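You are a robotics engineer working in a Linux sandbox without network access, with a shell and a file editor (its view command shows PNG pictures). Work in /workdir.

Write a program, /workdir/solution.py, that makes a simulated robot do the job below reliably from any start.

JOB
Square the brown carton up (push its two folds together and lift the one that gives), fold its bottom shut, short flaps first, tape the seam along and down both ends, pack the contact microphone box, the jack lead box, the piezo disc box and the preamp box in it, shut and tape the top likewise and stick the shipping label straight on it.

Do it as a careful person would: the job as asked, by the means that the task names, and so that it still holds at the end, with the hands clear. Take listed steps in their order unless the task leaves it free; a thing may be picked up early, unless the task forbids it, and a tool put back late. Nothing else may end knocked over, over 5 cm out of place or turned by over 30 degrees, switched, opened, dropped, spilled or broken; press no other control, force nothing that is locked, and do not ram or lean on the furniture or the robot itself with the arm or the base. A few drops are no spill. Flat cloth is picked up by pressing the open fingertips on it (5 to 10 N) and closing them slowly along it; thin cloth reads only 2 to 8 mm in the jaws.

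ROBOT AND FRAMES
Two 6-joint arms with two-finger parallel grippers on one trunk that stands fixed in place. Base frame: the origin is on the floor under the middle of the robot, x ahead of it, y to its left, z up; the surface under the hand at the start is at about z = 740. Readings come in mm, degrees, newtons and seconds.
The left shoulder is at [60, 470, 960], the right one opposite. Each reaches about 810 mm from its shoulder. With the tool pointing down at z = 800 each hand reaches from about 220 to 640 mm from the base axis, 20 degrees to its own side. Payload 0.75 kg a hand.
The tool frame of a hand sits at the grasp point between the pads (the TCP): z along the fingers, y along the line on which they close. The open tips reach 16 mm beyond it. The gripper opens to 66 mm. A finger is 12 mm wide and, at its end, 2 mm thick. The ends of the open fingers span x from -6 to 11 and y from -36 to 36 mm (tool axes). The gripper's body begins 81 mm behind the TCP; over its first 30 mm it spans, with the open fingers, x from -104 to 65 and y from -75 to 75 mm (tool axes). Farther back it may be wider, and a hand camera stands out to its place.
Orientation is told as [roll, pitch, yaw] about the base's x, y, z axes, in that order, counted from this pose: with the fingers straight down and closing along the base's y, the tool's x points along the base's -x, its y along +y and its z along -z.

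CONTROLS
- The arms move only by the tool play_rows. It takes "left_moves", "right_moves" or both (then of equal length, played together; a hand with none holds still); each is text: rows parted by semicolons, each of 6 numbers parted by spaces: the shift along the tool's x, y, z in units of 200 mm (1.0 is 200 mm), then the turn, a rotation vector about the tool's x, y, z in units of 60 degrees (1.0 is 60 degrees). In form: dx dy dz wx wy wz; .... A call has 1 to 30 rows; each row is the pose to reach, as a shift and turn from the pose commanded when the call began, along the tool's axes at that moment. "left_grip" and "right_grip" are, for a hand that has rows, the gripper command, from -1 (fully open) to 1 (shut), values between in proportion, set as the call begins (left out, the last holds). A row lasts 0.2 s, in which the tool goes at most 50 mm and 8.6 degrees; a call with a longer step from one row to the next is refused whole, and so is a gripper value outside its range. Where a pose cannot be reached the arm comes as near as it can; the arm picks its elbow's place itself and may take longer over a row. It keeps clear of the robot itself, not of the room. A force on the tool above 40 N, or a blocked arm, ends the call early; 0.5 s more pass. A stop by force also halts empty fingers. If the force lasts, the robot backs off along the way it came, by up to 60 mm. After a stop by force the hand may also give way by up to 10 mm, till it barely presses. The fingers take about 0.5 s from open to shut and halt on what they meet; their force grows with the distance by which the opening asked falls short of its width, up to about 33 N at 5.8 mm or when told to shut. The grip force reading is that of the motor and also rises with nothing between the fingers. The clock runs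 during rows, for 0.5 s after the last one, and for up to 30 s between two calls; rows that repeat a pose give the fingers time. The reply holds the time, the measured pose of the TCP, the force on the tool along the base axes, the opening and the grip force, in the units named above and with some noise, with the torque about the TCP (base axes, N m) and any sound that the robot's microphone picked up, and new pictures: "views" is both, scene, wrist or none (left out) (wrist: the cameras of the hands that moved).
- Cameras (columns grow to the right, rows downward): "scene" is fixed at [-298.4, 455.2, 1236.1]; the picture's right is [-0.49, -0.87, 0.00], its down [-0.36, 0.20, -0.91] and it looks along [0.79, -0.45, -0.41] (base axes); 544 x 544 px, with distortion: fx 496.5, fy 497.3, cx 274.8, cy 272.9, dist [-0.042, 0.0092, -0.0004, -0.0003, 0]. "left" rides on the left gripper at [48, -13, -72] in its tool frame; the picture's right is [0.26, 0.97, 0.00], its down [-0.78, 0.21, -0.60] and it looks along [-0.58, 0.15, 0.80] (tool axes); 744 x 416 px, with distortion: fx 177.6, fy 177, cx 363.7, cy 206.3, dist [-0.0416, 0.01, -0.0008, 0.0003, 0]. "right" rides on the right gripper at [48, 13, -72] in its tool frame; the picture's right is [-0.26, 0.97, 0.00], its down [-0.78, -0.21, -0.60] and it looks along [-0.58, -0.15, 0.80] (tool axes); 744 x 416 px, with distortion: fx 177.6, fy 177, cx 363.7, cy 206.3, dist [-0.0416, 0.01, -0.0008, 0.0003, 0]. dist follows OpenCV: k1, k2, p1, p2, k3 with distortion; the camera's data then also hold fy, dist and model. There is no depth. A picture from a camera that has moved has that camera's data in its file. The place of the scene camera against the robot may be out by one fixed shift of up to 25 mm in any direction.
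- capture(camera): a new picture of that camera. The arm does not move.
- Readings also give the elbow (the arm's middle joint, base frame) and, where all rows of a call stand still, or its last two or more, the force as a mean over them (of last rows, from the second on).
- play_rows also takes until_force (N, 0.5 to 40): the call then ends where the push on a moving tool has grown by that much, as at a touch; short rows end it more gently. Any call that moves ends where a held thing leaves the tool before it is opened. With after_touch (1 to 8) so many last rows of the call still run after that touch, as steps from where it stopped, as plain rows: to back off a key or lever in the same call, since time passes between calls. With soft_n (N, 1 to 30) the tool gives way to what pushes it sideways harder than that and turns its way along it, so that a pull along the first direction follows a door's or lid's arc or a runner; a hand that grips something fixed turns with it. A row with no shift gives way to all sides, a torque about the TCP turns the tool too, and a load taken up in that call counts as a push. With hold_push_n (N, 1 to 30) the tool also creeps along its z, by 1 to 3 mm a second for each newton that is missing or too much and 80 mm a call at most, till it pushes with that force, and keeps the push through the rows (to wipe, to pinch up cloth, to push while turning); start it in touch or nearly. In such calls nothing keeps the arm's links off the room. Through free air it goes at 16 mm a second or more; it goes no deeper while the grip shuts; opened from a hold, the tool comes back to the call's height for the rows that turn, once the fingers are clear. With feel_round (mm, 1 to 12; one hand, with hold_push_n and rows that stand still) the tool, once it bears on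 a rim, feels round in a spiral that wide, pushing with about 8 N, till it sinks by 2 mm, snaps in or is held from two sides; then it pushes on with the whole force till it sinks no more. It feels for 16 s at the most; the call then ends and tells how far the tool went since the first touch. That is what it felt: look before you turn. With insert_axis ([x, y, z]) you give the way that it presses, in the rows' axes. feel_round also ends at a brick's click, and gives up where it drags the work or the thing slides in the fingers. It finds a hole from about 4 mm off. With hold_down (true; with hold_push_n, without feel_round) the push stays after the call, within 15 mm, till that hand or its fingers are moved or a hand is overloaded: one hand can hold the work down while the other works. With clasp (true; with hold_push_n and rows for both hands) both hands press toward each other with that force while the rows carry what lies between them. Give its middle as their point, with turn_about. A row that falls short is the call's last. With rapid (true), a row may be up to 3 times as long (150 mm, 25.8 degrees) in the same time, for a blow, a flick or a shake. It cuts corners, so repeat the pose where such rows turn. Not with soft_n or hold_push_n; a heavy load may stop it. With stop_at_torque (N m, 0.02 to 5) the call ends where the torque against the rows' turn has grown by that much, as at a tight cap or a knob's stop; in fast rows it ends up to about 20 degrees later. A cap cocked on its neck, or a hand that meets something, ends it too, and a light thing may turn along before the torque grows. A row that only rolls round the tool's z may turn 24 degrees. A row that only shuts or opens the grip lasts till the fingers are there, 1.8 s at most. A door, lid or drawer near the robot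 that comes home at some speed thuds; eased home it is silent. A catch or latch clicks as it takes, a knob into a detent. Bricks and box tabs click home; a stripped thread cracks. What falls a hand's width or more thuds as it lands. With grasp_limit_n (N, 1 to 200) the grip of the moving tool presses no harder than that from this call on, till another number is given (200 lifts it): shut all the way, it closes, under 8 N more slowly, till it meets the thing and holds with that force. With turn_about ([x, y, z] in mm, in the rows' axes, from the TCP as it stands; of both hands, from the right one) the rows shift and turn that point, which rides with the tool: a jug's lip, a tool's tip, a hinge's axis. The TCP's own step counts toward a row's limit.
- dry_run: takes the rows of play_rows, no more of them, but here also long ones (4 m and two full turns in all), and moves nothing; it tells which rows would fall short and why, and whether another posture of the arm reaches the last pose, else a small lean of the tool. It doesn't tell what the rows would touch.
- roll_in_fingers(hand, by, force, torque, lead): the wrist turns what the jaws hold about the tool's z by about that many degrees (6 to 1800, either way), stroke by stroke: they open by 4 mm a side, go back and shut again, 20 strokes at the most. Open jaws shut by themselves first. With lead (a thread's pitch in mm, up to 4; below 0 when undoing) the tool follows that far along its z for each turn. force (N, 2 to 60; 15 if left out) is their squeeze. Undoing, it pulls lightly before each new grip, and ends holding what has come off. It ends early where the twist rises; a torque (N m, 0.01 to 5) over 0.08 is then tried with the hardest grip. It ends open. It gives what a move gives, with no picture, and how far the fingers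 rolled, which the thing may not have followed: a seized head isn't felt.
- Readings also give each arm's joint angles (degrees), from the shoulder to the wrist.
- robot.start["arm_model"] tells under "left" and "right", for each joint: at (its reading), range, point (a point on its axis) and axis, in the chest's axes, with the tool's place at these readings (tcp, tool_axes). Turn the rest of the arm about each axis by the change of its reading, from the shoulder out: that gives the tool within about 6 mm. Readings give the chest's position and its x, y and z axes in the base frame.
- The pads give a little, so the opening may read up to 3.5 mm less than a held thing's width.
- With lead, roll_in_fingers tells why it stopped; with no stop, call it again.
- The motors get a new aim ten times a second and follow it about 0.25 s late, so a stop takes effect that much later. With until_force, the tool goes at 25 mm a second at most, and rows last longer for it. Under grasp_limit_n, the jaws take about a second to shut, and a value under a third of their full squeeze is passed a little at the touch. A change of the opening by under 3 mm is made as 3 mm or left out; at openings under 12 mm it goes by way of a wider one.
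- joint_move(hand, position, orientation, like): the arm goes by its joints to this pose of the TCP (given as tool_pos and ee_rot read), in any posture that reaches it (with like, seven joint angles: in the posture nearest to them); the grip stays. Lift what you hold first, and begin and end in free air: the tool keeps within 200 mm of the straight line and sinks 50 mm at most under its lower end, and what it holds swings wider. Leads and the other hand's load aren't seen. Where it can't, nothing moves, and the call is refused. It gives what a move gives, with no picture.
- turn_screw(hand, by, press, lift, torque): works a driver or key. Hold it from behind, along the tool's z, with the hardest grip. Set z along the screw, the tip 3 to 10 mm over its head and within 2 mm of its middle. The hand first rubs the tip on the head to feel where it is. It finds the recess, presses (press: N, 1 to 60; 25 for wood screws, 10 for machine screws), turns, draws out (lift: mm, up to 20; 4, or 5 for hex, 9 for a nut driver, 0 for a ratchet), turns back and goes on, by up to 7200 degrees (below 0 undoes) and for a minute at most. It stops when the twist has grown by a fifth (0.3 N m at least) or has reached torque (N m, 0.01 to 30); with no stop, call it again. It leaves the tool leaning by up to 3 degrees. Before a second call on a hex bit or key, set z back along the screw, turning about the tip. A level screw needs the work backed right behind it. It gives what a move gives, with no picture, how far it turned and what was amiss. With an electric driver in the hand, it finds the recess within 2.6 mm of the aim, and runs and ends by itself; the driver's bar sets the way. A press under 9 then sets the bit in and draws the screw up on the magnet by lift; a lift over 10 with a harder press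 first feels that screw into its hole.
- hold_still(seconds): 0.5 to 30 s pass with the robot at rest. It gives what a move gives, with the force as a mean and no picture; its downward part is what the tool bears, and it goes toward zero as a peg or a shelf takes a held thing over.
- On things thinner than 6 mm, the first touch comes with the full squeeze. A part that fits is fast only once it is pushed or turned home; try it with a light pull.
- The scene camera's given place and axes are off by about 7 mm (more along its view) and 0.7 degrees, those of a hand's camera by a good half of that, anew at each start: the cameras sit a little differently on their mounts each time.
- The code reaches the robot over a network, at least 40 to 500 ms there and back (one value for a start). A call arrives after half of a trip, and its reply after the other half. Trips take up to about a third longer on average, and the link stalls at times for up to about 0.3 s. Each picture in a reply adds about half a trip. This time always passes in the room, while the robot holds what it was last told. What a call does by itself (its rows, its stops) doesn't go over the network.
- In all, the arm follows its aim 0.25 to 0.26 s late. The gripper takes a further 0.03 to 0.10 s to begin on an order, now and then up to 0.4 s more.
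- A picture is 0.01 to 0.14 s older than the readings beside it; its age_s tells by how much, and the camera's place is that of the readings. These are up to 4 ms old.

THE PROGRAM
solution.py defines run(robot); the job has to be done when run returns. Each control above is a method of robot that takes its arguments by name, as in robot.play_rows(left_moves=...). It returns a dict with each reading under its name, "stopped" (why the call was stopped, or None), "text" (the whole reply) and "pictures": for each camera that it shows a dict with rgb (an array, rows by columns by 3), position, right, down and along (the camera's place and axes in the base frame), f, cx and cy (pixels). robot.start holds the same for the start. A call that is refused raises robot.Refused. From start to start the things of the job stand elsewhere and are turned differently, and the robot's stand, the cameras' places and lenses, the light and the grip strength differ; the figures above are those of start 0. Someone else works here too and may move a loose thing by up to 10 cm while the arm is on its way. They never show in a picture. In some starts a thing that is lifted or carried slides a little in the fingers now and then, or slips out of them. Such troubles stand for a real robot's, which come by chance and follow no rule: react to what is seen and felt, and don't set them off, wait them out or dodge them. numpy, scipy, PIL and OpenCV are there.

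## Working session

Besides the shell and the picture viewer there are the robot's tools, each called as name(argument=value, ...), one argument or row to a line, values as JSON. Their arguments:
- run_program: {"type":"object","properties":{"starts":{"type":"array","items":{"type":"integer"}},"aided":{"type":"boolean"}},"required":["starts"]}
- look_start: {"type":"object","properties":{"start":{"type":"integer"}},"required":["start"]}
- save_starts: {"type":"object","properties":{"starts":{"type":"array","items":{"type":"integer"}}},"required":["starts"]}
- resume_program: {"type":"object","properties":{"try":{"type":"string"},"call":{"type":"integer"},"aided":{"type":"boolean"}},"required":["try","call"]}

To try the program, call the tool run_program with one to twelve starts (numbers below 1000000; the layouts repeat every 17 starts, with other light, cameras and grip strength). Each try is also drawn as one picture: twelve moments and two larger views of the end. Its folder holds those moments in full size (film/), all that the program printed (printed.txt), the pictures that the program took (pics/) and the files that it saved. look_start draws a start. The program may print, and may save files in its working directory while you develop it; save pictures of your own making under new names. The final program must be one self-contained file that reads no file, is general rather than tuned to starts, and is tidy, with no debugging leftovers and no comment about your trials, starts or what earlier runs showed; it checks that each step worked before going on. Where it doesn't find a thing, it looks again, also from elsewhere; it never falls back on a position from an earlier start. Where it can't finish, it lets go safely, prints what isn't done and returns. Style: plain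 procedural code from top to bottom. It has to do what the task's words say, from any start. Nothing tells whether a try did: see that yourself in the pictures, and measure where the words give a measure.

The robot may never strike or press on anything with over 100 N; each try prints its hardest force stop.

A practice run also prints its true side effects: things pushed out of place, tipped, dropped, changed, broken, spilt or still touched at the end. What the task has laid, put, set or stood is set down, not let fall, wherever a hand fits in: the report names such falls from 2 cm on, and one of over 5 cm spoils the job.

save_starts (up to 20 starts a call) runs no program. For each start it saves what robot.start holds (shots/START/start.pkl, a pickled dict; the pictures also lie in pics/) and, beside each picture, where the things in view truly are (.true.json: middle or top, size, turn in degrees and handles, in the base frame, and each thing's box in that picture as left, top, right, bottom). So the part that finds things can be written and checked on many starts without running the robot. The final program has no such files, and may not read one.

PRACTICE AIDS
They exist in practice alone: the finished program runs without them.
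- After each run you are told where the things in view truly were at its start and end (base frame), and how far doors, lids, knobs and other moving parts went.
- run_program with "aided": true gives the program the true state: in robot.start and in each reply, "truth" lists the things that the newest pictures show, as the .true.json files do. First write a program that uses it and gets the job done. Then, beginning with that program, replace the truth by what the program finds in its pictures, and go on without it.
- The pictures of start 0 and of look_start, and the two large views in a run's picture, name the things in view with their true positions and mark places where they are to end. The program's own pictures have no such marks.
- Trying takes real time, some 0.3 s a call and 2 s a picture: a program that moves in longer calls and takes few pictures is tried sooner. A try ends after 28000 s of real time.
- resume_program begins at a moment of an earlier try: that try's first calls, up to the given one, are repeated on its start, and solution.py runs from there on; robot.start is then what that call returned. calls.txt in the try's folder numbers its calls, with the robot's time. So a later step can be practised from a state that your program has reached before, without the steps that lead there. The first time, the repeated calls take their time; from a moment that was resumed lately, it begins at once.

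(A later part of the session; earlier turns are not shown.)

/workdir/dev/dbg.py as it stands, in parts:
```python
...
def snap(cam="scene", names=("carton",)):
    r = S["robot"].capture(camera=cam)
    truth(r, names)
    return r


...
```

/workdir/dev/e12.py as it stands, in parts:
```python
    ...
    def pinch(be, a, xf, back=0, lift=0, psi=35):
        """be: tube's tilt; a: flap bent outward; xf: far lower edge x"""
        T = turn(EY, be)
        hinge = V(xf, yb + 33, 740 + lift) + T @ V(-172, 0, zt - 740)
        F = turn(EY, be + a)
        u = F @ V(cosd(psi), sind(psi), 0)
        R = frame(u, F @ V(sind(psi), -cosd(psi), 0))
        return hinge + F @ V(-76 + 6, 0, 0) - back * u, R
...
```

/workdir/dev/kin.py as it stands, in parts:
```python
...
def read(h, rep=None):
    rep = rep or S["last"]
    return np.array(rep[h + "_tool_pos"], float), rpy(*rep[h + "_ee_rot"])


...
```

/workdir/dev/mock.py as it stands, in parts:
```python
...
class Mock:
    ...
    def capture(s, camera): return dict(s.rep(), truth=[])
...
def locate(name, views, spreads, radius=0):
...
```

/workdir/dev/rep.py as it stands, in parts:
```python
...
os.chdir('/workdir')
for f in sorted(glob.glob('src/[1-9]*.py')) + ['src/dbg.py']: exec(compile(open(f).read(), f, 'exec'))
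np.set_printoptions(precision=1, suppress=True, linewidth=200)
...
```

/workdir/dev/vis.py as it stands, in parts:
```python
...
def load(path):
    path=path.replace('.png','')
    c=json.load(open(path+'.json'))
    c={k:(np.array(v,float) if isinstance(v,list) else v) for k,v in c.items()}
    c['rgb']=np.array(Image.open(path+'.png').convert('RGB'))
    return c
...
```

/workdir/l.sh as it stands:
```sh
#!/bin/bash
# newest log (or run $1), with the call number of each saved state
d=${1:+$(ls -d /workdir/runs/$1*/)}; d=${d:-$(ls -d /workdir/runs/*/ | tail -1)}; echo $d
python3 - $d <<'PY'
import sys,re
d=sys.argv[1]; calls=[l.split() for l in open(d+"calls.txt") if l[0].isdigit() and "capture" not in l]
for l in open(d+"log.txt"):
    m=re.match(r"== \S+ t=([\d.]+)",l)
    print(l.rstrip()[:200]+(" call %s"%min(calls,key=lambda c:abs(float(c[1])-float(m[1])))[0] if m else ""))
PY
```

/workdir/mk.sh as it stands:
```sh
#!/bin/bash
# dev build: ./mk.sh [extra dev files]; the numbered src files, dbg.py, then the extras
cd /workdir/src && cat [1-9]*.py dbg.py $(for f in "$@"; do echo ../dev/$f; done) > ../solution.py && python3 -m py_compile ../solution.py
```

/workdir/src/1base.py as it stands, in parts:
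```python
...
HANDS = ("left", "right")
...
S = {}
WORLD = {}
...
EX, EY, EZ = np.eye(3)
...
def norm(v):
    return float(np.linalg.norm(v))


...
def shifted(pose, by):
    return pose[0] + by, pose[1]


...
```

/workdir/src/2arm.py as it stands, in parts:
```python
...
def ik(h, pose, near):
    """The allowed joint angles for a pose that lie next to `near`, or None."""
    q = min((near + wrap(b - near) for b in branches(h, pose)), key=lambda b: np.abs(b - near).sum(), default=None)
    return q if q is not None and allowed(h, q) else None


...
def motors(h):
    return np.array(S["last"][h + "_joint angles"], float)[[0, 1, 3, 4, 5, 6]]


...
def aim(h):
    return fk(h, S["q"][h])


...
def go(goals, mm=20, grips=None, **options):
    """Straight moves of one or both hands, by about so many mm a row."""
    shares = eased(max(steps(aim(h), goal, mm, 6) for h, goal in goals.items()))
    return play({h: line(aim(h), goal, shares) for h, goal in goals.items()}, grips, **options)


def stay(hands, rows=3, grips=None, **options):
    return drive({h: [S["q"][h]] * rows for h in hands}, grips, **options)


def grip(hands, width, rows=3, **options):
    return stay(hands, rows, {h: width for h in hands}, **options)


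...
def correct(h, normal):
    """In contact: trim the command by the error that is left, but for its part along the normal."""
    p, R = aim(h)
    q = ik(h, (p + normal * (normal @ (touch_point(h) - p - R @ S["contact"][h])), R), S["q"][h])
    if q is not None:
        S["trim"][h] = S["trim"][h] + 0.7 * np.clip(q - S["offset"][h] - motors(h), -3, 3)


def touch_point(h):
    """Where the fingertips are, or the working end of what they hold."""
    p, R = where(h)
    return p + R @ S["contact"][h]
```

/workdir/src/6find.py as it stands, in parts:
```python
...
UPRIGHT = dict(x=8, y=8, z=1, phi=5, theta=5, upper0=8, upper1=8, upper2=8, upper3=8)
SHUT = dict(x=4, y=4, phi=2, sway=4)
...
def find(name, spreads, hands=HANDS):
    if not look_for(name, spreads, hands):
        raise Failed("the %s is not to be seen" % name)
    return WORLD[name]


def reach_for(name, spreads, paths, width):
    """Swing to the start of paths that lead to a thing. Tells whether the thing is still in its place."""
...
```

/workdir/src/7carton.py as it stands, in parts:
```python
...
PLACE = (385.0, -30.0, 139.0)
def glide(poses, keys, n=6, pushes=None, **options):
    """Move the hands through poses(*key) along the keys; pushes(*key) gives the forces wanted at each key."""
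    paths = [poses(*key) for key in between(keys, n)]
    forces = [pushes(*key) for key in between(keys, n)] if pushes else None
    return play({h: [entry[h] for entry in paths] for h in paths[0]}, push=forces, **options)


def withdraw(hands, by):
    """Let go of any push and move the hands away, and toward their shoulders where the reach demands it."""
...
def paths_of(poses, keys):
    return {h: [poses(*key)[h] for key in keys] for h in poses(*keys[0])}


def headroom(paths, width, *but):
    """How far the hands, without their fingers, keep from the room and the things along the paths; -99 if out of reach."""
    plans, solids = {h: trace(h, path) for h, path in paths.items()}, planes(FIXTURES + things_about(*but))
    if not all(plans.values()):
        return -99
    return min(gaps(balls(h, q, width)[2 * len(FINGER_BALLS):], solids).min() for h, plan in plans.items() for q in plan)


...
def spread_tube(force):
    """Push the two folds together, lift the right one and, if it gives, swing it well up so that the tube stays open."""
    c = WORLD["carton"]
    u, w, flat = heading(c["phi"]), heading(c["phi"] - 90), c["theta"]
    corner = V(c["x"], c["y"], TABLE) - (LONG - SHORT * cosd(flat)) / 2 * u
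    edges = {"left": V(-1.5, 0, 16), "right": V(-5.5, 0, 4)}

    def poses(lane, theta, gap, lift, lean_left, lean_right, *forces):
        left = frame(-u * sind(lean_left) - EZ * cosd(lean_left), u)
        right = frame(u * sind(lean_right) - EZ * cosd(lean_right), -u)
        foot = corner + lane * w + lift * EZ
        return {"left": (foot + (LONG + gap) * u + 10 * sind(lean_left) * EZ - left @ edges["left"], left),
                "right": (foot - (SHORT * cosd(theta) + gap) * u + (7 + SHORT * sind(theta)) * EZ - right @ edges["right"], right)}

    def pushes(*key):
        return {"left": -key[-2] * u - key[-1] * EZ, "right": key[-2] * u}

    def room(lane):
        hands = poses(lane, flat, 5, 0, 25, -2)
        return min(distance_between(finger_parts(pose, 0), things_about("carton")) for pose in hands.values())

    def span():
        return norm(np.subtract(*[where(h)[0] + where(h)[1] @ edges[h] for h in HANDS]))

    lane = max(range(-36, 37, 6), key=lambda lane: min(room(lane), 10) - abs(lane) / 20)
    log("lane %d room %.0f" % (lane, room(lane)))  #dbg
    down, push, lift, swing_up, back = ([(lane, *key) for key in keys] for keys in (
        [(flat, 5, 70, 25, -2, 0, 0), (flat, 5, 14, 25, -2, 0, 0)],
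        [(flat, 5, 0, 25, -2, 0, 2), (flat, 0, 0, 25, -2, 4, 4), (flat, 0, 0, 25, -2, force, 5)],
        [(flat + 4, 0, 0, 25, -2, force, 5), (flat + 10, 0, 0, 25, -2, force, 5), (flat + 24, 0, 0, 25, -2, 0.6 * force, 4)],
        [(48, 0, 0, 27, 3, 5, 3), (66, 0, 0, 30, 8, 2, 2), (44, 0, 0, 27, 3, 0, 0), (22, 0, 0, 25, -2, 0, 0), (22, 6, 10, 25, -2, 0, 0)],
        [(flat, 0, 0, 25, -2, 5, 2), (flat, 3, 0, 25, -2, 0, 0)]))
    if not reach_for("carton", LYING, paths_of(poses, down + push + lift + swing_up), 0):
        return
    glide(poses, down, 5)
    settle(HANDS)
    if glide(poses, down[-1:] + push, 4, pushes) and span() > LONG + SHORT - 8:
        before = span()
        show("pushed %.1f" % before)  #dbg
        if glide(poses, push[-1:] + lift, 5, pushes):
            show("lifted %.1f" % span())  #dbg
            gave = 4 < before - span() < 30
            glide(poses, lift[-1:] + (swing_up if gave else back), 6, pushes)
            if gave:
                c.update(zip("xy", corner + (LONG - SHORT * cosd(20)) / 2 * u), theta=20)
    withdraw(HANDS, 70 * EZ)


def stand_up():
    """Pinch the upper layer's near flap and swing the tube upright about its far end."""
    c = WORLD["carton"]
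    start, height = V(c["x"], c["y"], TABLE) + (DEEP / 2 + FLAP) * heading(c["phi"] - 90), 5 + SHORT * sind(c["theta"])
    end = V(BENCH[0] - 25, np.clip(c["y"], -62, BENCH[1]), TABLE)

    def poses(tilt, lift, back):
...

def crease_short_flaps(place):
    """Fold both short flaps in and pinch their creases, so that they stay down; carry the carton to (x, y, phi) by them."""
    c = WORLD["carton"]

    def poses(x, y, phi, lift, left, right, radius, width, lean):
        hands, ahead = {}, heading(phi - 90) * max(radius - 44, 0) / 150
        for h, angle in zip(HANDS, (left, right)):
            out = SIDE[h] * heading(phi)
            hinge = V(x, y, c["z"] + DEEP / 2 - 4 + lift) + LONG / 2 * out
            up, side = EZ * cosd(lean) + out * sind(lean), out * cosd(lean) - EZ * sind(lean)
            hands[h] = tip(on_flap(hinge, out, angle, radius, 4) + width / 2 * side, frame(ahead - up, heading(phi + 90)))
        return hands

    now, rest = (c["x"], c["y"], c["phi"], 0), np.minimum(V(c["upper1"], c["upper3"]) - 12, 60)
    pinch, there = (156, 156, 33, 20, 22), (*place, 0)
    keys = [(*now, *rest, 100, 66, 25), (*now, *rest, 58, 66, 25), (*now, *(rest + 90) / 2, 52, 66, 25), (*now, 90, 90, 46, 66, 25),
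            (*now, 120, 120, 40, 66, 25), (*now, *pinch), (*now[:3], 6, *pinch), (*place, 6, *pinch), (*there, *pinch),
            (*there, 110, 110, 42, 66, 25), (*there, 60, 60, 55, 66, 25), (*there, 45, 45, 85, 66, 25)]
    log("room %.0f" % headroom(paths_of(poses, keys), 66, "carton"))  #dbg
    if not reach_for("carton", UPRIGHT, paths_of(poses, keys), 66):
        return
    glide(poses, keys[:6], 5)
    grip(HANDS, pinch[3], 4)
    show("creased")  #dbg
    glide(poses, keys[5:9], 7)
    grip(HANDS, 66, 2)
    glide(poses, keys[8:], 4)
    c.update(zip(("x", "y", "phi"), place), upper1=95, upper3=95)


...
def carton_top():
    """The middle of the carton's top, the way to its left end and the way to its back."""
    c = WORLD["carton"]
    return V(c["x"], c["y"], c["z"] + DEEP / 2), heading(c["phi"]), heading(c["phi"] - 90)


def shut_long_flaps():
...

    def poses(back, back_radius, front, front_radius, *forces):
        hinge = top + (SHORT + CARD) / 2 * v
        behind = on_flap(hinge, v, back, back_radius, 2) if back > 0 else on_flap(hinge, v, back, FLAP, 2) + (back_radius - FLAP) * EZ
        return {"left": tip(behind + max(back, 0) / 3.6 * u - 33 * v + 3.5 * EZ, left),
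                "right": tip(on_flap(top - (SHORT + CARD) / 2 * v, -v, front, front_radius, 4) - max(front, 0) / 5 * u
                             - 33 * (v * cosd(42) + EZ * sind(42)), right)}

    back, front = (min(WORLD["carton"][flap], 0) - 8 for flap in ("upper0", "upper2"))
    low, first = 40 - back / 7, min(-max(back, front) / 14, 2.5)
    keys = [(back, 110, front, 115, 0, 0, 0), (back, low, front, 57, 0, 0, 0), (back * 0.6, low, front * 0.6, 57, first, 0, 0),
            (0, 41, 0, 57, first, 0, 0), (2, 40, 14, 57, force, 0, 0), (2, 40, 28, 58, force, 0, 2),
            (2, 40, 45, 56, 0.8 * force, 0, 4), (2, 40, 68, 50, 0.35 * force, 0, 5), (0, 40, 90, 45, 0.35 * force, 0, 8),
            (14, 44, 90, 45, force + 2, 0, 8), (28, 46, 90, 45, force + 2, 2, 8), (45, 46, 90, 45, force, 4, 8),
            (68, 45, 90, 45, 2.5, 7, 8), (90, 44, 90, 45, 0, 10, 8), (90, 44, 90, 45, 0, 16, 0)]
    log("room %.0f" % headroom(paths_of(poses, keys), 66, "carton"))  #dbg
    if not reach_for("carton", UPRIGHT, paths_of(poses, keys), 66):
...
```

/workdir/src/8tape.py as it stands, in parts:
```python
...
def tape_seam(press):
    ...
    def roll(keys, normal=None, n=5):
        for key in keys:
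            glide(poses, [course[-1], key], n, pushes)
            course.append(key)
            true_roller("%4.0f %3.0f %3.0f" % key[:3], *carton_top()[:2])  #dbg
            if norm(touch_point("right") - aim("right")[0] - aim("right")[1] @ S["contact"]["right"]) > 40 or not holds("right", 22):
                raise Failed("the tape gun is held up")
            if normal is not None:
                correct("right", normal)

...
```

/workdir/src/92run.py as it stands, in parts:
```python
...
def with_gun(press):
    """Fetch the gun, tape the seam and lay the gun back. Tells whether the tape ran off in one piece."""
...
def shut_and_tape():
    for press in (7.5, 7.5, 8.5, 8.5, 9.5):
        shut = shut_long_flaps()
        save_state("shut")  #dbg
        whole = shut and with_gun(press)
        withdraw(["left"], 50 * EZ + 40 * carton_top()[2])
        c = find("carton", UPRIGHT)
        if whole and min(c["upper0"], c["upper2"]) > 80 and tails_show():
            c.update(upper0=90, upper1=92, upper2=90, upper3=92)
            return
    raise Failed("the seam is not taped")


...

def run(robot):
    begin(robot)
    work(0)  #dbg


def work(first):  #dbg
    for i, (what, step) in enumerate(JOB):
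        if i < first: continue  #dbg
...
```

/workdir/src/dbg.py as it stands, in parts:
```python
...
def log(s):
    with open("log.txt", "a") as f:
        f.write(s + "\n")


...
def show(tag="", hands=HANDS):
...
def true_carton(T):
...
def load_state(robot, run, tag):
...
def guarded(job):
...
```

View /workdir/runs/075_start3/see_064_car.jpg

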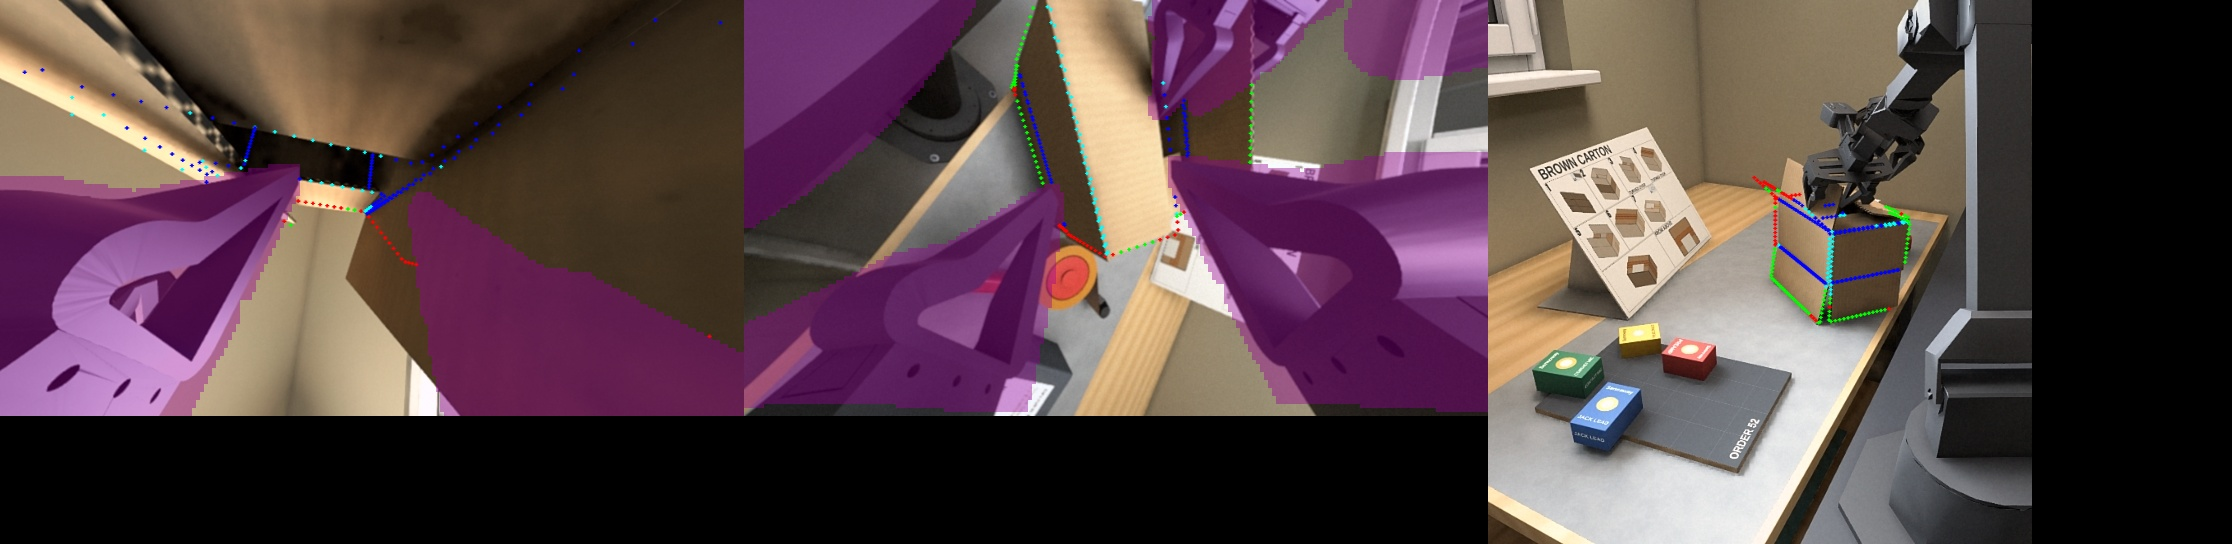

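```bash
cd /workdir && python3 - <<'EOF'
def sub(f, a, b):
    s = open(f).read(); assert s.count(a) >= 1, (f, a); open(f, "w").write(s.replace(a, b, 1))
f = "src/7carton.py"
s = open(f).read()
a = s.index("    back, front = (min(WORLD")
s = s[:a] + '''    def pushes(*key):
        return {"left": -key[4] * v - key[5] * EZ, "right": key[4] * v - key[6] * EZ}

    back, front = (min(WORLD["carton"][flap], 0) - 8 for flap in ("upper0", "upper2"))
    low, first = 40 - back / 7, min(-max(back, front) / 14, 2.5)
    keys = [(back, 110, front, 115, 0, 0, 0), (back, low, front, 57, 0, 0, 0), (back * 0.6, low, front * 0.6, 57, first, 0, 0),
            (back * 0.3, 42, front * 0.3, 57, first, 0, 0), (0, 41, 0, 57, first, 0, 0),
            (2, 40, 14, 57, force, 0, 0), (2, 40, 28, 58, force, 0, 2), (2, 40, 45, 56, 0.8 * force, 0, 4),
            (2, 40, 68, 50, 0.35 * force, 0, 5), (0, 40, 90, 45, 0.35 * force, 0, 8), (0, 57, 90, 45, 1, 0, 8),
            (14, 58, 90, 45, force + 1, 0, 8), (28, 59, 90, 45, force + 1, 2, 8), (45, 56, 90, 45, 0.8 * force, 4, 8),
            (68, 50, 90, 45, 2, 7, 8), (90, 44, 90, 45, 0, 10, 8), (90, 44, 90, 45, 0, 16, 0)]
    log("room %.0f" % headroom(paths_of(poses, keys), 66, "carton"))  #dbg
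    if not reach_for("carton", UPRIGHT, paths_of(poses, keys), 66):
        return False
    glide(poses, keys[:2], 6)
    for last, key in zip(keys[1:], keys[2:]):
        if not (glide(poses, [last, key], 4, pushes) and catch_up(v)):
            withdraw(["left"], 30 * v + 65 * EZ)
            withdraw(["right"], 70 * (EZ - v))
            return False
        log("   %s lag %s" % (np.round(key[:4]), [np.round(lag(h) @ np.c_[u, v, EZ]).astype(int).tolist() for h in HANDS]) + " " + true_carton({t["name"]: t for t in S["robot"].capture(camera="scene").get("truth") or []}) if S.get("draw") else "")  #dbg
    go({"right": shifted(aim("right"), 70 * (EZ - v))}, 15)
    show("long")  #dbg
    c = WORLD["carton"]
    c.update(upper0=90, upper1=92, upper2=90, upper3=92)
    shown = locate("carton", [snap(camera) for camera in (*HANDS, "scene")], dict(SHUT, upper0=3, upper2=3), 0)
    if shown and min(c["upper0"], c["upper2"]) > 80 and abs(lag("left")[2]) < 10:
        return True
    withdraw(["left"], 50 * EZ + 40 * v)
    return False


def catch_up(way):
    """Push harder, or less hard, till both hands have got as far along the way as they were aimed. Tells whether they do."""
    for _ in range(5):
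        late = [h for h in HANDS if abs(lag(h) @ way) > 5]
        if not late:
            return True
        log("     late %s" % [(h[0], round(lag(h) @ way)) for h in late])  #dbg
        for h in late:
            correct(h, EZ)
        if not stay(HANDS, 2):
            return False
    return max(abs(lag(h) @ way) for h in HANDS) < 9
'''
open(f, "w").write(s)
sub(f, "def crease_short_flaps(place):", "def crease_short_flaps(place, gap):")
sub(f, "(156, 156, 33, 20, 22)", "(156, 156, 33, gap, 22)")
sub(f, "grip(HANDS, pinch[3], 4)", "grip(HANDS, gap, 4)")
sub("src/2arm.py", '''    q = ik(h, (p + normal * (normal @ (touch_point(h) - p - R @ S["contact"][h])), R), S["q"][h])''', '''    q = ik(h, (p - normal * (normal @ lag(h)), R), S["q"][h])''')
open("src/2arm.py", "a").write('''
def lag(h):
    """The way from there to where they were aimed."""
    p, R = aim(h)
    return p + R @ S["contact"][h] - touch_point(h)


''')
sub("src/8tape.py", '''norm(touch_point("right") - aim("right")[0] - aim("right")[1] @ S["contact"]["right"]) > 40''', '''norm(lag("right")) > 40''')
f = "src/92run.py"
sub(f, '''    c = WORLD["carton"]
    for _ in range(5):
        crease_short_flaps(PLACE)
        find("carton", UPRIGHT)
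        if min(c["upper1"], c["upper3"]) > 85:
            return
''', '''    gap = 19
    for _ in range(5):
        crease_short_flaps(PLACE, gap)
        c = find("carton", UPRIGHT)
        least = min(c["upper1"], c["upper3"])
        if least > 91:
            return
        if least > 70:
            gap = max(gap - (97 - least) / 3.5, 12)
''')
sub(f, '''        whole = shut and with_gun(press)
        withdraw(["left"], 50 * EZ + 40 * carton_top()[2])
        c = find("carton", UPRIGHT)
        if whole and''', '''        if shut:
            whole = with_gun(press)
            withdraw(["left"], 50 * EZ + 40 * carton_top()[2])
        c = find("carton", UPRIGHT)
        if shut and whole and''')
sub("src/dbg.py", '''    with open("log.txt", "a") as f:
        f.write(s + "\\n")''', '''    with open("log.txt", "a") as f:
        f.write(s + "\\n" * bool(s))''')
open("dev/fb.py", "w").write('''def run(robot):
    load_state(robot, RUN, TAG)
    def job():
        S["draw"] = True
        exec(JOBTEXT)
    guarded(job)
''')
open("r.sh", "w").write('''#!/bin/bash
# ./r.sh RUN TAG 'python statements' -> builds a solution that resumes there; prints the call number
cd /workdir; d=$(basename $(ls -d runs/$1* | head -1))
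python3 - "$d" "$2" "$3" <<'PY' > dev/fr.py
import sys; print("RUN, TAG, JOBTEXT = %r, %r, %r" % tuple(sys.argv[1:]))
PY
./mk.sh fr.py fb.py && echo $d $(./l.sh $d | grep -F "== $2 ")
''')
EOF
chmod +x r.sh; tail -12 src/2arm.py; ./r.sh 075_start3 s4 'log("shut %s" % shut_long_flaps()); save_state("shut")'
```

```text
    """Where the fingertips are, or the working end of what they hold."""
    p, R = where(h)
    return p + R @ S["contact"][h]



def lag(h):
    """The way from there to where they were aimed."""
    p, R = aim(h)
    return p + R @ S["contact"][h] - touch_point(h)


075_start3 == s4 t=276.8 call 110
```

```bash
cd /workdir && cat >> src/dbg.py <<'EOF'


def load_any(robot):
    best = None
    S["last"] = robot.start
    for f in sorted(glob.glob("/workdir/runs/*/state_*.pkl"))[::-1]:
        if int(f.split("/")[3][:3]) < 75: continue
        state, world = pickle.load(open(f, "rb"))
        d = abs(state["saved"] - robot.start["time_s"]) + sum(np.abs(state["q"][h] - state["offset"][h] - motors(h)).sum() for h in HANDS) / 100
        if best is None or d < best[0] - 1e-9: best = (d, f, state, world)
    S.update(best[2], robot=robot, last=robot.start, shots=[]); WORLD.update(best[3])
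    log("loaded %s %.2f" % (best[1][14:], best[0]))
    return best[1].split("state_")[1][:-4]
EOF
cat > dev/fb.py <<'EOF'
def run(robot):
    def job():
        tag = load_any(robot)
        exec(JOBTEXT)
    guarded(job)
EOF
cat > r.sh <<'EOF'
#!/bin/bash
# ./r.sh 'python statements' -> builds a solution that loads whichever saved state fits the resumed moment (its name is in `tag`)
cd /workdir; python3 -c 'import sys; print("JOBTEXT = %r" % sys.argv[1])' "$1" > dev/fr.py; ./mk.sh fr.py fb.py
EOF
cat > st.sh <<'EOF'
#!/bin/bash
# ./st.sh NNN -> saved states and their call numbers
cd /workdir; for d in runs/$1*; do echo $(basename $d) $(./l.sh $(basename $d)/ | grep "^== " | sed 's/== \(\S*\) t=\S* call /\1:/'); done
EOF
chmod +x st.sh; sed -i 's#ls -d /workdir/runs/$1\*/)#ls -d /workdir/runs/$1/ 2>/dev/null || ls -d /workdir/runs/$1*/ | head -1)#' l.sh; ./r.sh 'S["draw"]=True; log("shut %s" % shut_long_flaps()); save_state("shut")'; ./st.sh 075
```

```text
075_start1 s0:1 s1:49 spread:62 s2:81 s3:97 s4:115 shut:128 gun:140 taped:181 shut+:207 gun+:222 taped+:224 shut++:248 gun++:264 taped++:266
075_start10 s0:1 s1:44 spread:59 s2:78 s3:94 s4:109 shut:123 shut+:143 shut++:164 shut+++:184 shut++++:202
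075_start3 s0:1 s1:45 spread:58 s2:79 s3:94 s4:110 shut:124 shut+:142 shut++:159 shut+++:176 gun:188 taped:228 shut++++:252
075_start5 s0:1 s1:46 spread:58 s2:78 s3:94 s4:112 shut:123 gun:138 taped:197 shut+:223 gun+:236 taped+:238 shut++:263 shut+++:282 gun++:295 taped++:297 shut++++:317 gun+++:330 taped+++:332
```

resume_program(
  try="075_start3",
  call=110,
  aided=true,
)

```text
start 3: the program ran to its end; ended at 333 s after 48 calls; force stops 0; side effects: pk carton back bottom is still touched; pk carton front bottom is still touched; picture: runs/076_start3/film.png
truly, at the start (base frame, mm): brown carton middle [425.0, 85.0, 742.0], turned -90.0 degrees; contact microphone box middle [596.0, 409.0, 767.0], turned -77.0 degrees; brown carton inside top [382.0, 85.0, 818.0], turned -90.0 degrees; jack lead box middle [487.0, 449.0, 765.0], turned -171.0 degrees; piezo disc box middle [566.0, 288.0, 763.0], turned -48.0 degrees; preamp box middle [464.0, 299.0, 766.0], turned 98.0 degrees; shipping label middle [448.0, -424.0, 815.0], turned -102.0 degrees; brown carton back bottom flap middle [338.0, -65.0, 751.0], turned to 0.0 degrees (shut 90.0, open 0.0); brown carton back wall middle [425.0, -65.0, 751.0], turned to 178.0 degrees (shut 90.0, open 0.0); brown carton front bottom flap middle [338.0, 85.0, 742.0], turned to 0.0 degrees (shut 90.0, open 0.0); brown carton left bottom flap middle [342.0, 115.0, 748.0], turned to 0.0 degrees (shut 90.0, open 0.0); brown carton left wall middle [425.0, 115.0, 748.0], turned to 2.0 degrees (shut 90.0, open 0.0); brown carton back top flap middle [511.0, -65.0, 751.0], turned to 0.0 degrees (shut 90.0, open 0.0); brown carton front top flap middle [511.0, 85.0, 742.0], turned to 0.0 degrees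 (shut 90.0, open 0.0); brown carton left top flap middle [507.0, 115.0, 748.0], turned to 0.0 degrees (shut 90.0, open 0.0); order board middle [464.0, 355.0, 744.0], turned -84.0 degrees
truly, at the end (base frame, mm): brown carton middle [340.0, -94.0, 864.0], turned -38.0 degrees; contact microphone box middle [596.0, 409.0, 767.0], turned -77.0 degrees; brown carton inside top [388.0, -34.0, 906.0], turned -38.0 degrees; jack lead box middle [487.0, 449.0, 765.0], turned -171.0 degrees; piezo disc box middle [566.0, 288.0, 763.0], turned -48.0 degrees; preamp box middle [464.0, 299.0, 766.0], turned 98.0 degrees; shipping label middle [448.0, -424.0, 815.0], turned -102.0 degrees; brown carton left bottom flap middle [334.0, 8.0, 906.0], turned to 93.1 degrees (shut 90.0, open 0.0); brown carton back bottom flap middle [413.0, -5.0, 912.0], turned to 90.5 degrees (shut 90.0, open 0.0); brown carton front bottom flap middle [364.0, -64.0, 912.0], turned to 90.5 degrees (shut 90.0, open 0.0); brown carton left wall middle [305.0, 32.0, 864.0], turned to 89.4 degrees (shut 90.0, open 0.0); brown carton back wall middle [437.0, 25.0, 864.0], turned to 90.6 degrees (shut 90.0, open 0.0); brown carton right bottom flap middle [442.0, -77.0, 906.0], turned to 92.8 degrees (shut 90.0, open 0.0); brown carton right wall middle [472.0, -101.0, 864.0], turned to 89.4 degrees (shut 90.0, open 0.0); brown carton left top flap middle [304.0, 33.0, 781.0], turned to -1.3 degrees (shut 90.0, open 0.0); brown carton back top flap middle [437.0, 26.0, 778.0], turned to -0.6 degrees (shut 90.0, open 0.0)
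truly, parts that move: brown carton back bottom flap turns from 90 (shut) to 0 (open) degrees: 0 at the start, -23.3 to 90.5 on the way, 90.5 at the end; brown carton back wall turns from 90 (shut) to 0 (open) degrees: 178 at the start, 45 to 178 on the way, 90.6 at the end; brown carton front bottom flap turns from 90 (shut) to 0 (open) degrees: 0 at the start, -1.5 to 90.5 on the way, 90.5 at the end; brown carton left bottom flap turns from 90 (shut) to 0 (open) degrees: 0 at the start, -0.4 to 151.7 on the way, 93.1 at the end; brown carton left wall turns from 90 (shut) to 0 (open) degrees: 2 at the start, 2 to 135 on the way, 89.4 at the end; brown carton back top flap turns from 90 (shut) to 0 (open) degrees: 0 at the start, -1.4 to 1.5 on the way, -0.6 at the end; brown carton front top flap turns from 90 (shut) to 0 (open) degrees: 0 at the start, 0 to 6.6 on the way, 6.4 at the end; brown carton left top flap turns from 90 (shut) to 0 (open) degrees: 0 at the start, -1.7 to 0 on the way, -1.3 at the end
```

```bash
cd /workdir && ./l.sh | cut -c1-150
```

```text
/workdir/runs/076_start3/
loaded 075_start3/state_s4.pkl 0.03
room 42
  see#3 carton 0.93 [387,-32,866] phi 140 th 88 -8/100/-1/100 || [386,-28,864] yaw -39 tilt 90 phi 141 th 87 b -7/99/-1/99 t 0/?/1/?
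   [-9. 42. -5. 57.] lag [[0, 2, 5], [-1, -1, 3]] [386,-28,864] yaw -39 tilt 90 phi 141 th 87 b -7/99/-1/99 t 0/?/1/?
   [-5. 42. -3. 57.] lag [[0, 0, 5], [0, -1, 2]] [386,-29,864] yaw -39 tilt 90 phi 141 th 87 b -7/99/-1/99 t 0/?/1/?
   [ 0 41  0 57] lag [[2, -4, 5], [-1, 1, 3]] [386,-30,864] yaw -40 tilt 90 phi 140 th 87 b -6/99/1/99 t 0/?/1/?
   [ 2 40 14 57] lag [[4, -2, 3], [-1, -1, 0]] [391,-28,866] yaw -39 tilt 91 phi 141 th 87 b 4/99/11/99 t 0/?/1/?
   [ 2 40 28 58] lag [[4, -1, 3], [-2, 0, 2]] [394,-24,864] yaw -38 tilt 90 phi 141 th 87 b 11/99/20/98 t 2/?/1/?
   [ 2 40 45 56] lag [[3, -1, 4], [-5, -1, 0]] [394,-26,864] yaw -38 tilt 90 phi 141 th 87 b 11/99/37/98 t 1/?/1/?
   [ 2 40 68 50] lag [[3, 0, 4], [-9, -3, -3]] [392,-28,864] yaw -38 tilt 90 phi 141 th 88 b 6/92/60/93 t -1/?/4/?
     late [('l', 5)]
     late [('l', 6)]
   [ 0 40 90 45] lag [[0, 2, 11], [-8, 1, 5]] [390,-36,864] yaw -38 tilt 90 phi 141 th 88 b 2/92/90/93 t ?/?/6/1
   [ 0 57 90 45] lag [[-2, -1, 7], [-8, 1, 5]] [390,-36,864] yaw -38 tilt 90 phi 141 th 88 b 2/92/90/93 t ?/?/6/1
   [14 58 90 45] lag [[0, -1, 3], [-8, 2, 6]] [390,-36,864] yaw -38 tilt 90 phi 141 th 88 b 10/92/90/93 t ?/?/6/1
     late [('l', -8)]
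   [28 59 90 45] lag [[1, -5, 3], [-8, 1, 6]] [390,-36,864] yaw -38 tilt 90 phi 141 th 88 b 21/92/90/93 t ?/?/6/1
   [45 56 90 45] lag [[3, -4, 1], [-8, 1, 5]] [390,-35,864] yaw -38 tilt 90 phi 142 th 88 b 40/92/90/93 t ?/?/6/1
     late [('l', -6)]
     late [('l', -5)]
     late [('l', -5)]
   [68 50 90 45] lag [[0, -4, 12], [-8, 1, 5]] [388,-34,864] yaw -38 tilt 90 phi 141 th 89 b 82/92/90/93 t ?/?/6/1
   [90 44 90 45] lag [[6, -2, -1], [-8, 2, 6]] [388,-34,864] yaw -38 tilt 90 phi 141 th 89 b 90/93/90/93 t ?/-1/7/?
   [90 44 90 45] lag [[5, -2, -1], [-8, 1, 5]] [388,-34,864] yaw -38 tilt 90 phi 141 th 89 b 90/93/90/93 t ?/-1/6/?
long t=331.8 | l [364,-10,932] off [5,-2,1] F [7,-5,26] w 66.1 | r [314,-148,975] off [0,2,-2] F [5,6,-2] w 65.8
  see#6 carton 0.79 [389,-38,866] phi 141 th 88 93/92/91/92 || [388,-34,864] yaw -38 tilt 90 phi 141 th 89 b 90/93/90/93 t -1/-1/?/?
shut True
== shut t=331.8 call 155
```

```bash
cd /workdir && ./r.sh 'work(int(tag[1]))'
```

```text
(no output)
```

resume_program(
  try="075_start3",
  call=110,
  aided=true,
)

```text
start 3: the program ran to its end; ended at 1112 s after 498 calls; force stops 0; side effects: none; picture: runs/077_start3/film.png
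truly, at the start (base frame, mm): brown carton middle [425.0, 85.0, 742.0], turned -90.0 degrees; contact microphone box middle [596.0, 409.0, 767.0], turned -77.0 degrees; brown carton inside top [382.0, 85.0, 818.0], turned -90.0 degrees; jack lead box middle [487.0, 449.0, 765.0], turned -171.0 degrees; piezo disc box middle [566.0, 288.0, 763.0], turned -48.0 degrees; preamp box middle [464.0, 299.0, 766.0], turned 98.0 degrees; shipping label middle [448.0, -424.0, 815.0], turned -102.0 degrees; brown carton back bottom flap middle [338.0, -65.0, 751.0], turned to 0.0 degrees (shut 90.0, open 0.0); brown carton back wall middle [425.0, -65.0, 751.0], turned to 178.0 degrees (shut 90.0, open 0.0); brown carton front bottom flap middle [338.0, 85.0, 742.0], turned to 0.0 degrees (shut 90.0, open 0.0); brown carton left bottom flap middle [342.0, 115.0, 748.0], turned to 0.0 degrees (shut 90.0, open 0.0); brown carton left wall middle [425.0, 115.0, 748.0], turned to 2.0 degrees (shut 90.0, open 0.0); brown carton back top flap middle [511.0, -65.0, 751.0], turned to 0.0 degrees (shut 90.0, open 0.0); brown carton front top flap middle [511.0, 85.0, 742.0], turned to 0.0 degrees (shut 90.0, open 0.0); brown carton left top flap middle [507.0, 115.0, 748.0], turned to 0.0 degrees (shut 90.0, open 0.0); order board middle [464.0, 355.0, 744.0], turned -84.0 degrees
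truly, at the end (base frame, mm): brown carton middle [393.0, -11.0, 864.0], turned -29.0 degrees; contact microphone box middle [596.0, 409.0, 767.0], turned -77.0 degrees; brown carton inside top [430.0, 56.0, 906.0], turned -29.0 degrees; jack lead box middle [487.0, 449.0, 765.0], turned -171.0 degrees; piezo disc box middle [566.0, 288.0, 763.0], turned -48.0 degrees; preamp box middle [464.0, 299.0, 766.0], turned 98.0 degrees; shipping label middle [448.0, -424.0, 815.0], turned -102.0 degrees; brown carton left bottom flap middle [368.0, 93.0, 907.0], turned to 91.5 degrees (shut 90.0, open 0.0); brown carton left wall middle [334.0, 110.0, 864.0], turned to 92.4 degrees (shut 90.0, open 0.0); red tape gun middle [428.0, -257.0, 769.0], turned 7.0 degrees; brown carton back wall middle [462.0, 127.0, 864.0], turned to 87.6 degrees (shut 90.0, open 0.0); brown carton back bottom flap middle [443.0, 93.0, 912.0], turned to 90.3 degrees (shut 90.0, open 0.0); label feeder middle [473.0, -429.0, 777.0], turned -102.0 degrees; order board middle [464.0, 355.0, 744.0], turned -84.0 degrees; brown carton left top flap middle [333.0, 110.0, 782.0], turned to -1.1 degrees (shut 90.0, open 0.0); brown carton back top flap middle [461.0, 126.0, 778.0], turned to 1.6 degrees (shut 90.0, open 0.0)
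truly, parts that move: brown carton back bottom flap turns from 90 (shut) to 0 (open) degrees: 0 at the start, -6.8 to 90.4 on the way, 90.3 at the end; brown carton back wall turns from 90 (shut) to 0 (open) degrees: 178 at the start, 87.6 to 178 on the way, 87.6 at the end; brown carton front bottom flap turns from 90 (shut) to 0 (open) degrees: 0 at the start, -1.4 to 90.4 on the way, 90.4 at the end; brown carton left bottom flap turns from 90 (shut) to 0 (open) degrees: 0 at the start, 0 to 98.9 on the way, 91.5 at the end; brown carton left wall turns from 90 (shut) to 0 (open) degrees: 2 at the start, 2 to 92.4 on the way, 92.4 at the end; brown carton back top flap turns from 90 (shut) to 0 (open) degrees: 0 at the start, 0 to 12.5 on the way, 1.6 at the end; brown carton front top flap turns from 90 (shut) to 0 (open) degrees: 0 at the start, -5.5 to 6.9 on the way, -1.1 at the end; brown carton left top flap turns from 90 (shut) to 0 (open) degrees: 0 at the start, -1.3 to 0 on the way, -1.1 at the end
the tape gun is held up
an arm has no posture for the next step
an arm has no posture for the next step
Stopped, because the seam is not taped. Not done: shutting and taping the bottom; turning the carton over; packing the boxes; folding the top's short flaps; shutting and taping the top; sticking the label on.
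```

resume_program(
  try="075_start1",
  call=97,
  aided=true,
)

```text
start 1: the program ran to its end; ended at 938 s after 413 calls; force stops 0; side effects: none; picture: runs/078_start1/film.png
truly, at the start (base frame, mm): brown carton middle [475.0, 35.0, 742.0], turned -90.0 degrees; contact microphone box middle [589.0, 403.0, 766.0], turned 26.0 degrees; brown carton inside top [432.0, 35.0, 818.0], turned -90.0 degrees; jack lead box middle [510.0, 260.0, 765.0], turned 84.0 degrees; piezo disc box middle [629.0, 251.0, 760.0], turned -130.0 degrees; preamp box middle [358.0, 365.0, 766.0], turned 18.0 degrees; shipping label middle [500.0, -476.0, 815.0], turned -92.0 degrees; order board middle [466.0, 313.0, 744.0], turned -99.0 degrees; brown carton back bottom flap middle [388.0, -115.0, 751.0], turned to 0.0 degrees (shut 90.0, open 0.0); brown carton front bottom flap middle [388.0, 35.0, 742.0], turned to 0.0 degrees (shut 90.0, open 0.0); brown carton left bottom flap middle [392.0, 65.0, 748.0], turned to 0.0 degrees (shut 90.0, open 0.0); brown carton back wall middle [475.0, -115.0, 751.0], turned to 178.0 degrees (shut 90.0, open 0.0); brown carton left wall middle [475.0, 65.0, 748.0], turned to 2.0 degrees (shut 90.0, open 0.0); brown carton left top flap middle [557.0, 65.0, 748.0], turned to 0.0 degrees (shut 90.0, open 0.0); brown carton back top flap middle [561.0, -115.0, 751.0], turned to 0.0 degrees (shut 90.0, open 0.0); brown carton front top flap middle [561.0, 35.0, 742.0], turned to 0.0 degrees (shut 90.0, open 0.0)
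truly, at the end (base frame, mm): brown carton middle [396.0, 33.0, 864.0], turned -42.0 degrees; contact microphone box middle [589.0, 403.0, 766.0], turned 26.0 degrees; brown carton inside top [448.0, 89.0, 906.0], turned -42.0 degrees; jack lead box middle [510.0, 260.0, 765.0], turned 84.0 degrees; piezo disc box middle [629.0, 251.0, 760.0], turned -130.0 degrees; preamp box middle [358.0, 365.0, 766.0], turned 18.0 degrees; shipping label middle [500.0, -476.0, 815.0], turned -92.0 degrees; brown carton left wall middle [366.0, 164.0, 864.0], turned to 92.3 degrees (shut 90.0, open 0.0); brown carton left bottom flap middle [396.0, 139.0, 908.0], turned to 90.1 degrees (shut 90.0, open 0.0); brown carton back bottom flap middle [469.0, 122.0, 912.0], turned to 90.3 degrees (shut 90.0, open 0.0); brown carton back wall middle [495.0, 150.0, 864.0], turned to 87.7 degrees (shut 90.0, open 0.0); brown carton left top flap middle [366.0, 164.0, 781.0], turned to -0.3 degrees (shut 90.0, open 0.0); order board middle [466.0, 313.0, 744.0], turned -99.0 degrees; red tape gun middle [496.0, -315.0, 769.0], turned 9.0 degrees; brown carton front bottom flap middle [422.0, 61.0, 912.0], turned to 90.3 degrees (shut 90.0, open 0.0); brown carton back top flap middle [492.0, 148.0, 778.0], turned to 5.7 degrees (shut 90.0, open 0.0)
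truly, parts that move: brown carton back bottom flap turns from 90 (shut) to 0 (open) degrees: 0 at the start, -23 to 90.4 on the way, 90.3 at the end; brown carton front bottom flap turns from 90 (shut) to 0 (open) degrees: 0 at the start, -1 to 90.4 on the way, 90.3 at the end; brown carton left bottom flap turns from 90 (shut) to 0 (open) degrees: 0 at the start, 0 to 148.6 on the way, 90.1 at the end; brown carton back wall turns from 90 (shut) to 0 (open) degrees: 178 at the start, 45 to 178 on the way, 87.7 at the end; brown carton left wall turns from 90 (shut) to 0 (open) degrees: 2 at the start, 2 to 135 on the way, 92.3 at the end; brown carton left top flap turns from 90 (shut) to 0 (open) degrees: 0 at the start, -1.6 to 0 on the way, -0.3 at the end; brown carton back top flap turns from 90 (shut) to 0 (open) degrees: 0 at the start, -1.2 to 16.1 on the way, 5.7 at the end; brown carton front top flap turns from 90 (shut) to 0 (open) degrees: 0 at the start, -3.2 to 10.4 on the way, -1.2 at the end
the right arm cannot reach [ 638. -187.  987.]
the right arm cannot reach [ 640. -167.  987.]
an arm has no posture for the next step
an arm has no posture for the next step
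Stopped, because the seam is not taped. Not done: shutting and taping the bottom; turning the carton over; packing the boxes; folding the top's short flaps; shutting and taping the top; sticking the label on.
```

```bash
cd /workdir && ./l.sh 077 | grep -v late | sed -n '4,50p' | cut -c1-150;  ./l.sh 077 | grep -E "tails|FAILED|^==" | tr '\n' ';' | cut -c1-600
```

```text
room 42
  see#3 carton 0.91 [387,-32,865] phi 140 th 88 -8/100/-1/101 || [386,-28,864] yaw -39 tilt 90 phi 141 th 87 b -7/99/-1/99 t 0/?/1/?
long t=318.6 | l [358,-12,932] off [-1,-3,1] F [4,-7,25] w 65.8 | r [315,-147,976] off [1,2,-1] F [6,6,-2] w 65.8
  see#6 carton 0.70 [386,-35,866] phi 141 th 88 92/92/91/92 || [384,-29,864] yaw -38 tilt 90 phi 142 th 92 b 90/92/90/93 t ?/-1/6/?
== shut t=318.6 call 135
  see#8 gun 0.82 [375,-288,769] phi 10
  see#10 gun 0.81 [375,-288,769] phi 11 tilt 0 || err [-1, -3, 0] yaw -0 tilt 0
gun t=339.0 | r [374,-287,768] off [-1,1,1] F [-3,-2,3] w 21.8
== gun t=342.2 call 148
  see#12 gun 0.73 [2,0,-0] phi 0 tilt 85 || err [-2, -7, -2] yaw 27 tilt 86
grasp [ 2.7 -0.3 -0.4] [160.   32.2 100. ]
  see#14 carton 0.83 [387,-33,866] phi 141 th 88 92/92/91/92 || [385,-27,864] yaw -38 tilt 90 phi 142 th 92 b 90/92/90/? t 2/-1/?/?
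  -142 -50 -40 read [-140,-2,-52] F [0,1,0] w 21.8 true [-138,4,-52] lean -39 tip 0 c [5,1]
  -130 -50 -40 read [-126,-1,-56] F [-12,12,-7] w 21.8 true [-125,2,-54] lean -40 tip 1 c [5,1]
  -120 -50 -40 read [-115,-5,-52] F [-17,12,-7] w 21.8 true [-116,0,-53] lean -38 tip 0 c [5,1] r
  -120 -32 -38 read [-110,-2,-30] F [-8,3,-10] w 22.3 true [-116,3,-38] lean -34 tip 0 c [5,1] r
  -120 -12 -30 read [-108,2,-9] F [-13,11,-6] w 22.6 true [-117,4,-16] lean -25 tip 0 c [5,1]
  -120  -6 -26 read [-108,2,-3] F [-9,9,-7] w 22.6 true [-117,6,-9] lean -23 tip 1 c [5,1]
  -116   9 -21 read [-102,3,12] F [-7,13,-4] w 21.8 true [-103,5,10] lean -20 tip 1 c [5,3]
  -114  10 -21 read [-100,3,12] F [-7,12,-2] w 21.8 true [-100,7,11] lean -21 tip 0 c [5,3]
  -110  11 -21 read [-97,3,12] F [-7,12,-5] w 21.8 true [-98,6,11] lean -20 tip 1 c [5,3]
   -98  14 -20 read [-91,1,12] F [-7,11,-1] w 21.8 true [-88,3,12] lean -19 tip 1 c [5,3]
   -80  14 -18 read [-77,-1,10] F [-5,7,2] w 21.8 true [-74,3,11] lean -18 tip 0 c [5,3] r
   -55  14 -16 read [-55,-1,9] F [-6,9,3] w 21.8 true [-51,3,10] lean -16 tip 0 c [5,3] r
   -30  14 -15 read [-31,0,9] F [-5,9,3] w 21.8 true [-26,3,11] lean -15 tip 0 c [5,3] r
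behind t=399.6 | l [412,24,931] off [-2,-6,4] F [4,-2,22] w 66.1
  see#16 carton 0.67 [383,-29,866] phi 141 th 88 92/92/91/92 || [386,-26,864] yaw -38 tilt 90 phi 142 th 92 b 90/92/90/? t 3/-1/?/?
     5  14 -12 read [7,-1,8] F [-4,10,5] w 21.8 true [11,3,10] lean -12 tip 0 c [1,3] r
    40  14  -5 read [42,-2,9] F [-1,-1,-1] w 21.8 true [48,2,11] lean -5 tip 0 c [0,3] r
    70  14  12 read [69,0,11] F [-5,-7,4] w 21.8 true [75,2,11] lean 12 tip 0 c [0,5] rr
  see#18 carton 0.73 [386,-26,866] phi 141 th 88 92/92/91/92 || [388,-22,864] yaw -38 tilt 90 th 92 b 90/92/90/? t 6/-1/?/1
    92  14  28 read [82,1,12] F [-5,-8,0] w 21.8 true [87,3,11] lean 30 tip 0 c [1,6] r
   108  13  40 read [111,-2,3] F [-8,-9,-7] w 21.8 true [118,1,3] lean 39 tip -0 c [1,6]
   118   4  48 read [116,1,-4] F [-10,-10,-6] w 21.8 true [121,1,-2] lean 47 tip 0 c [1,6]
   120 -10  55 read [110,1,-13] F [-3,-7,-2] w 22.0 true [121,3,-20] lean 50 tip -1 c [1,6] r
   120 -30  59 read [109,-2,-37] F [-5,-8,-4] w 22.0 true [121,-2,-47] lean 55 tip 1 c [0,7] r
   120 -50  59 read [108,-1,-51] F [5,0,0] w 22.3 true [121,-1,-60] lean 55 tip 0 c [0,7]
   120 -50  50 read [107,1,-49] F [13,13,-6] w 22.3 true [120,2,-56] lean 48 tip 0 c [1,8]
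   120 -50  42 read [108,-3,-49] F [12,11,-6] w 22.3 true [122,-1,-56] lean 39 tip 0 c [1,8]
   123 -50  35 read [111,-1,-50] F [10,10,-5] w 22.0 true [124,2,-55] lean 32 tip -1 c [1,9]
   126 -50  28 read [114,-2,-47] F [10,11,-4] w 22.0 true [129,3,-50] lean 24 tip -1 c [0,10]
   150 -40  28 read [156,-1,-39] F [-6,-9,-5] w 22.0 true [173,2,-44] lean 22 tip -1 c [0,10]
   150  39  15 read [153,1,36] F [2,2,-7] w 22.0 true [167,5,35] lean 12 tip -1 c [0,10] snap
== taped t=436.6 call 221
gun down t=455.7 | r [374,-288,768] off [1,1,3] F [-4,-2,4] w 21.8
  see#21 carton 0.75* [386,-28,865] phi 142 th 93 78/78/85/92 || [386,-26,864] yaw -38 tilt 90 phi 142 th 92 b 90/92/90/93 t 2/-1/0/?
room 41
== s4 t=276.8 call 110;== shut t=318.6 call 135;== gun t=342.2 call 148;== taped t=436.6 call 221;== shut+ t=534.4 call 268;== gun+ t=559.6 call 282;  FAILED the tape gun is held up;== taped+ t=639.7 call 341;== shut++ t=718.9 call 381;== gun++ t=741.1 call 393;== taped++ t=842.5 call 469;  tails [0.36 0.08];== shut+++ t=937.2 call 518;== gun+++ t=959.1 call 530;  FAILED an arm has no posture for the next step;== taped+++ t=963.5 call 532;== shut++++ t=1036.9 call 573;== gun++++ t=1062.8 call 588;  FAILED an arm has no posture for the next step;== taped++++ t=1067.2 call 590;FAILED in shutting
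```

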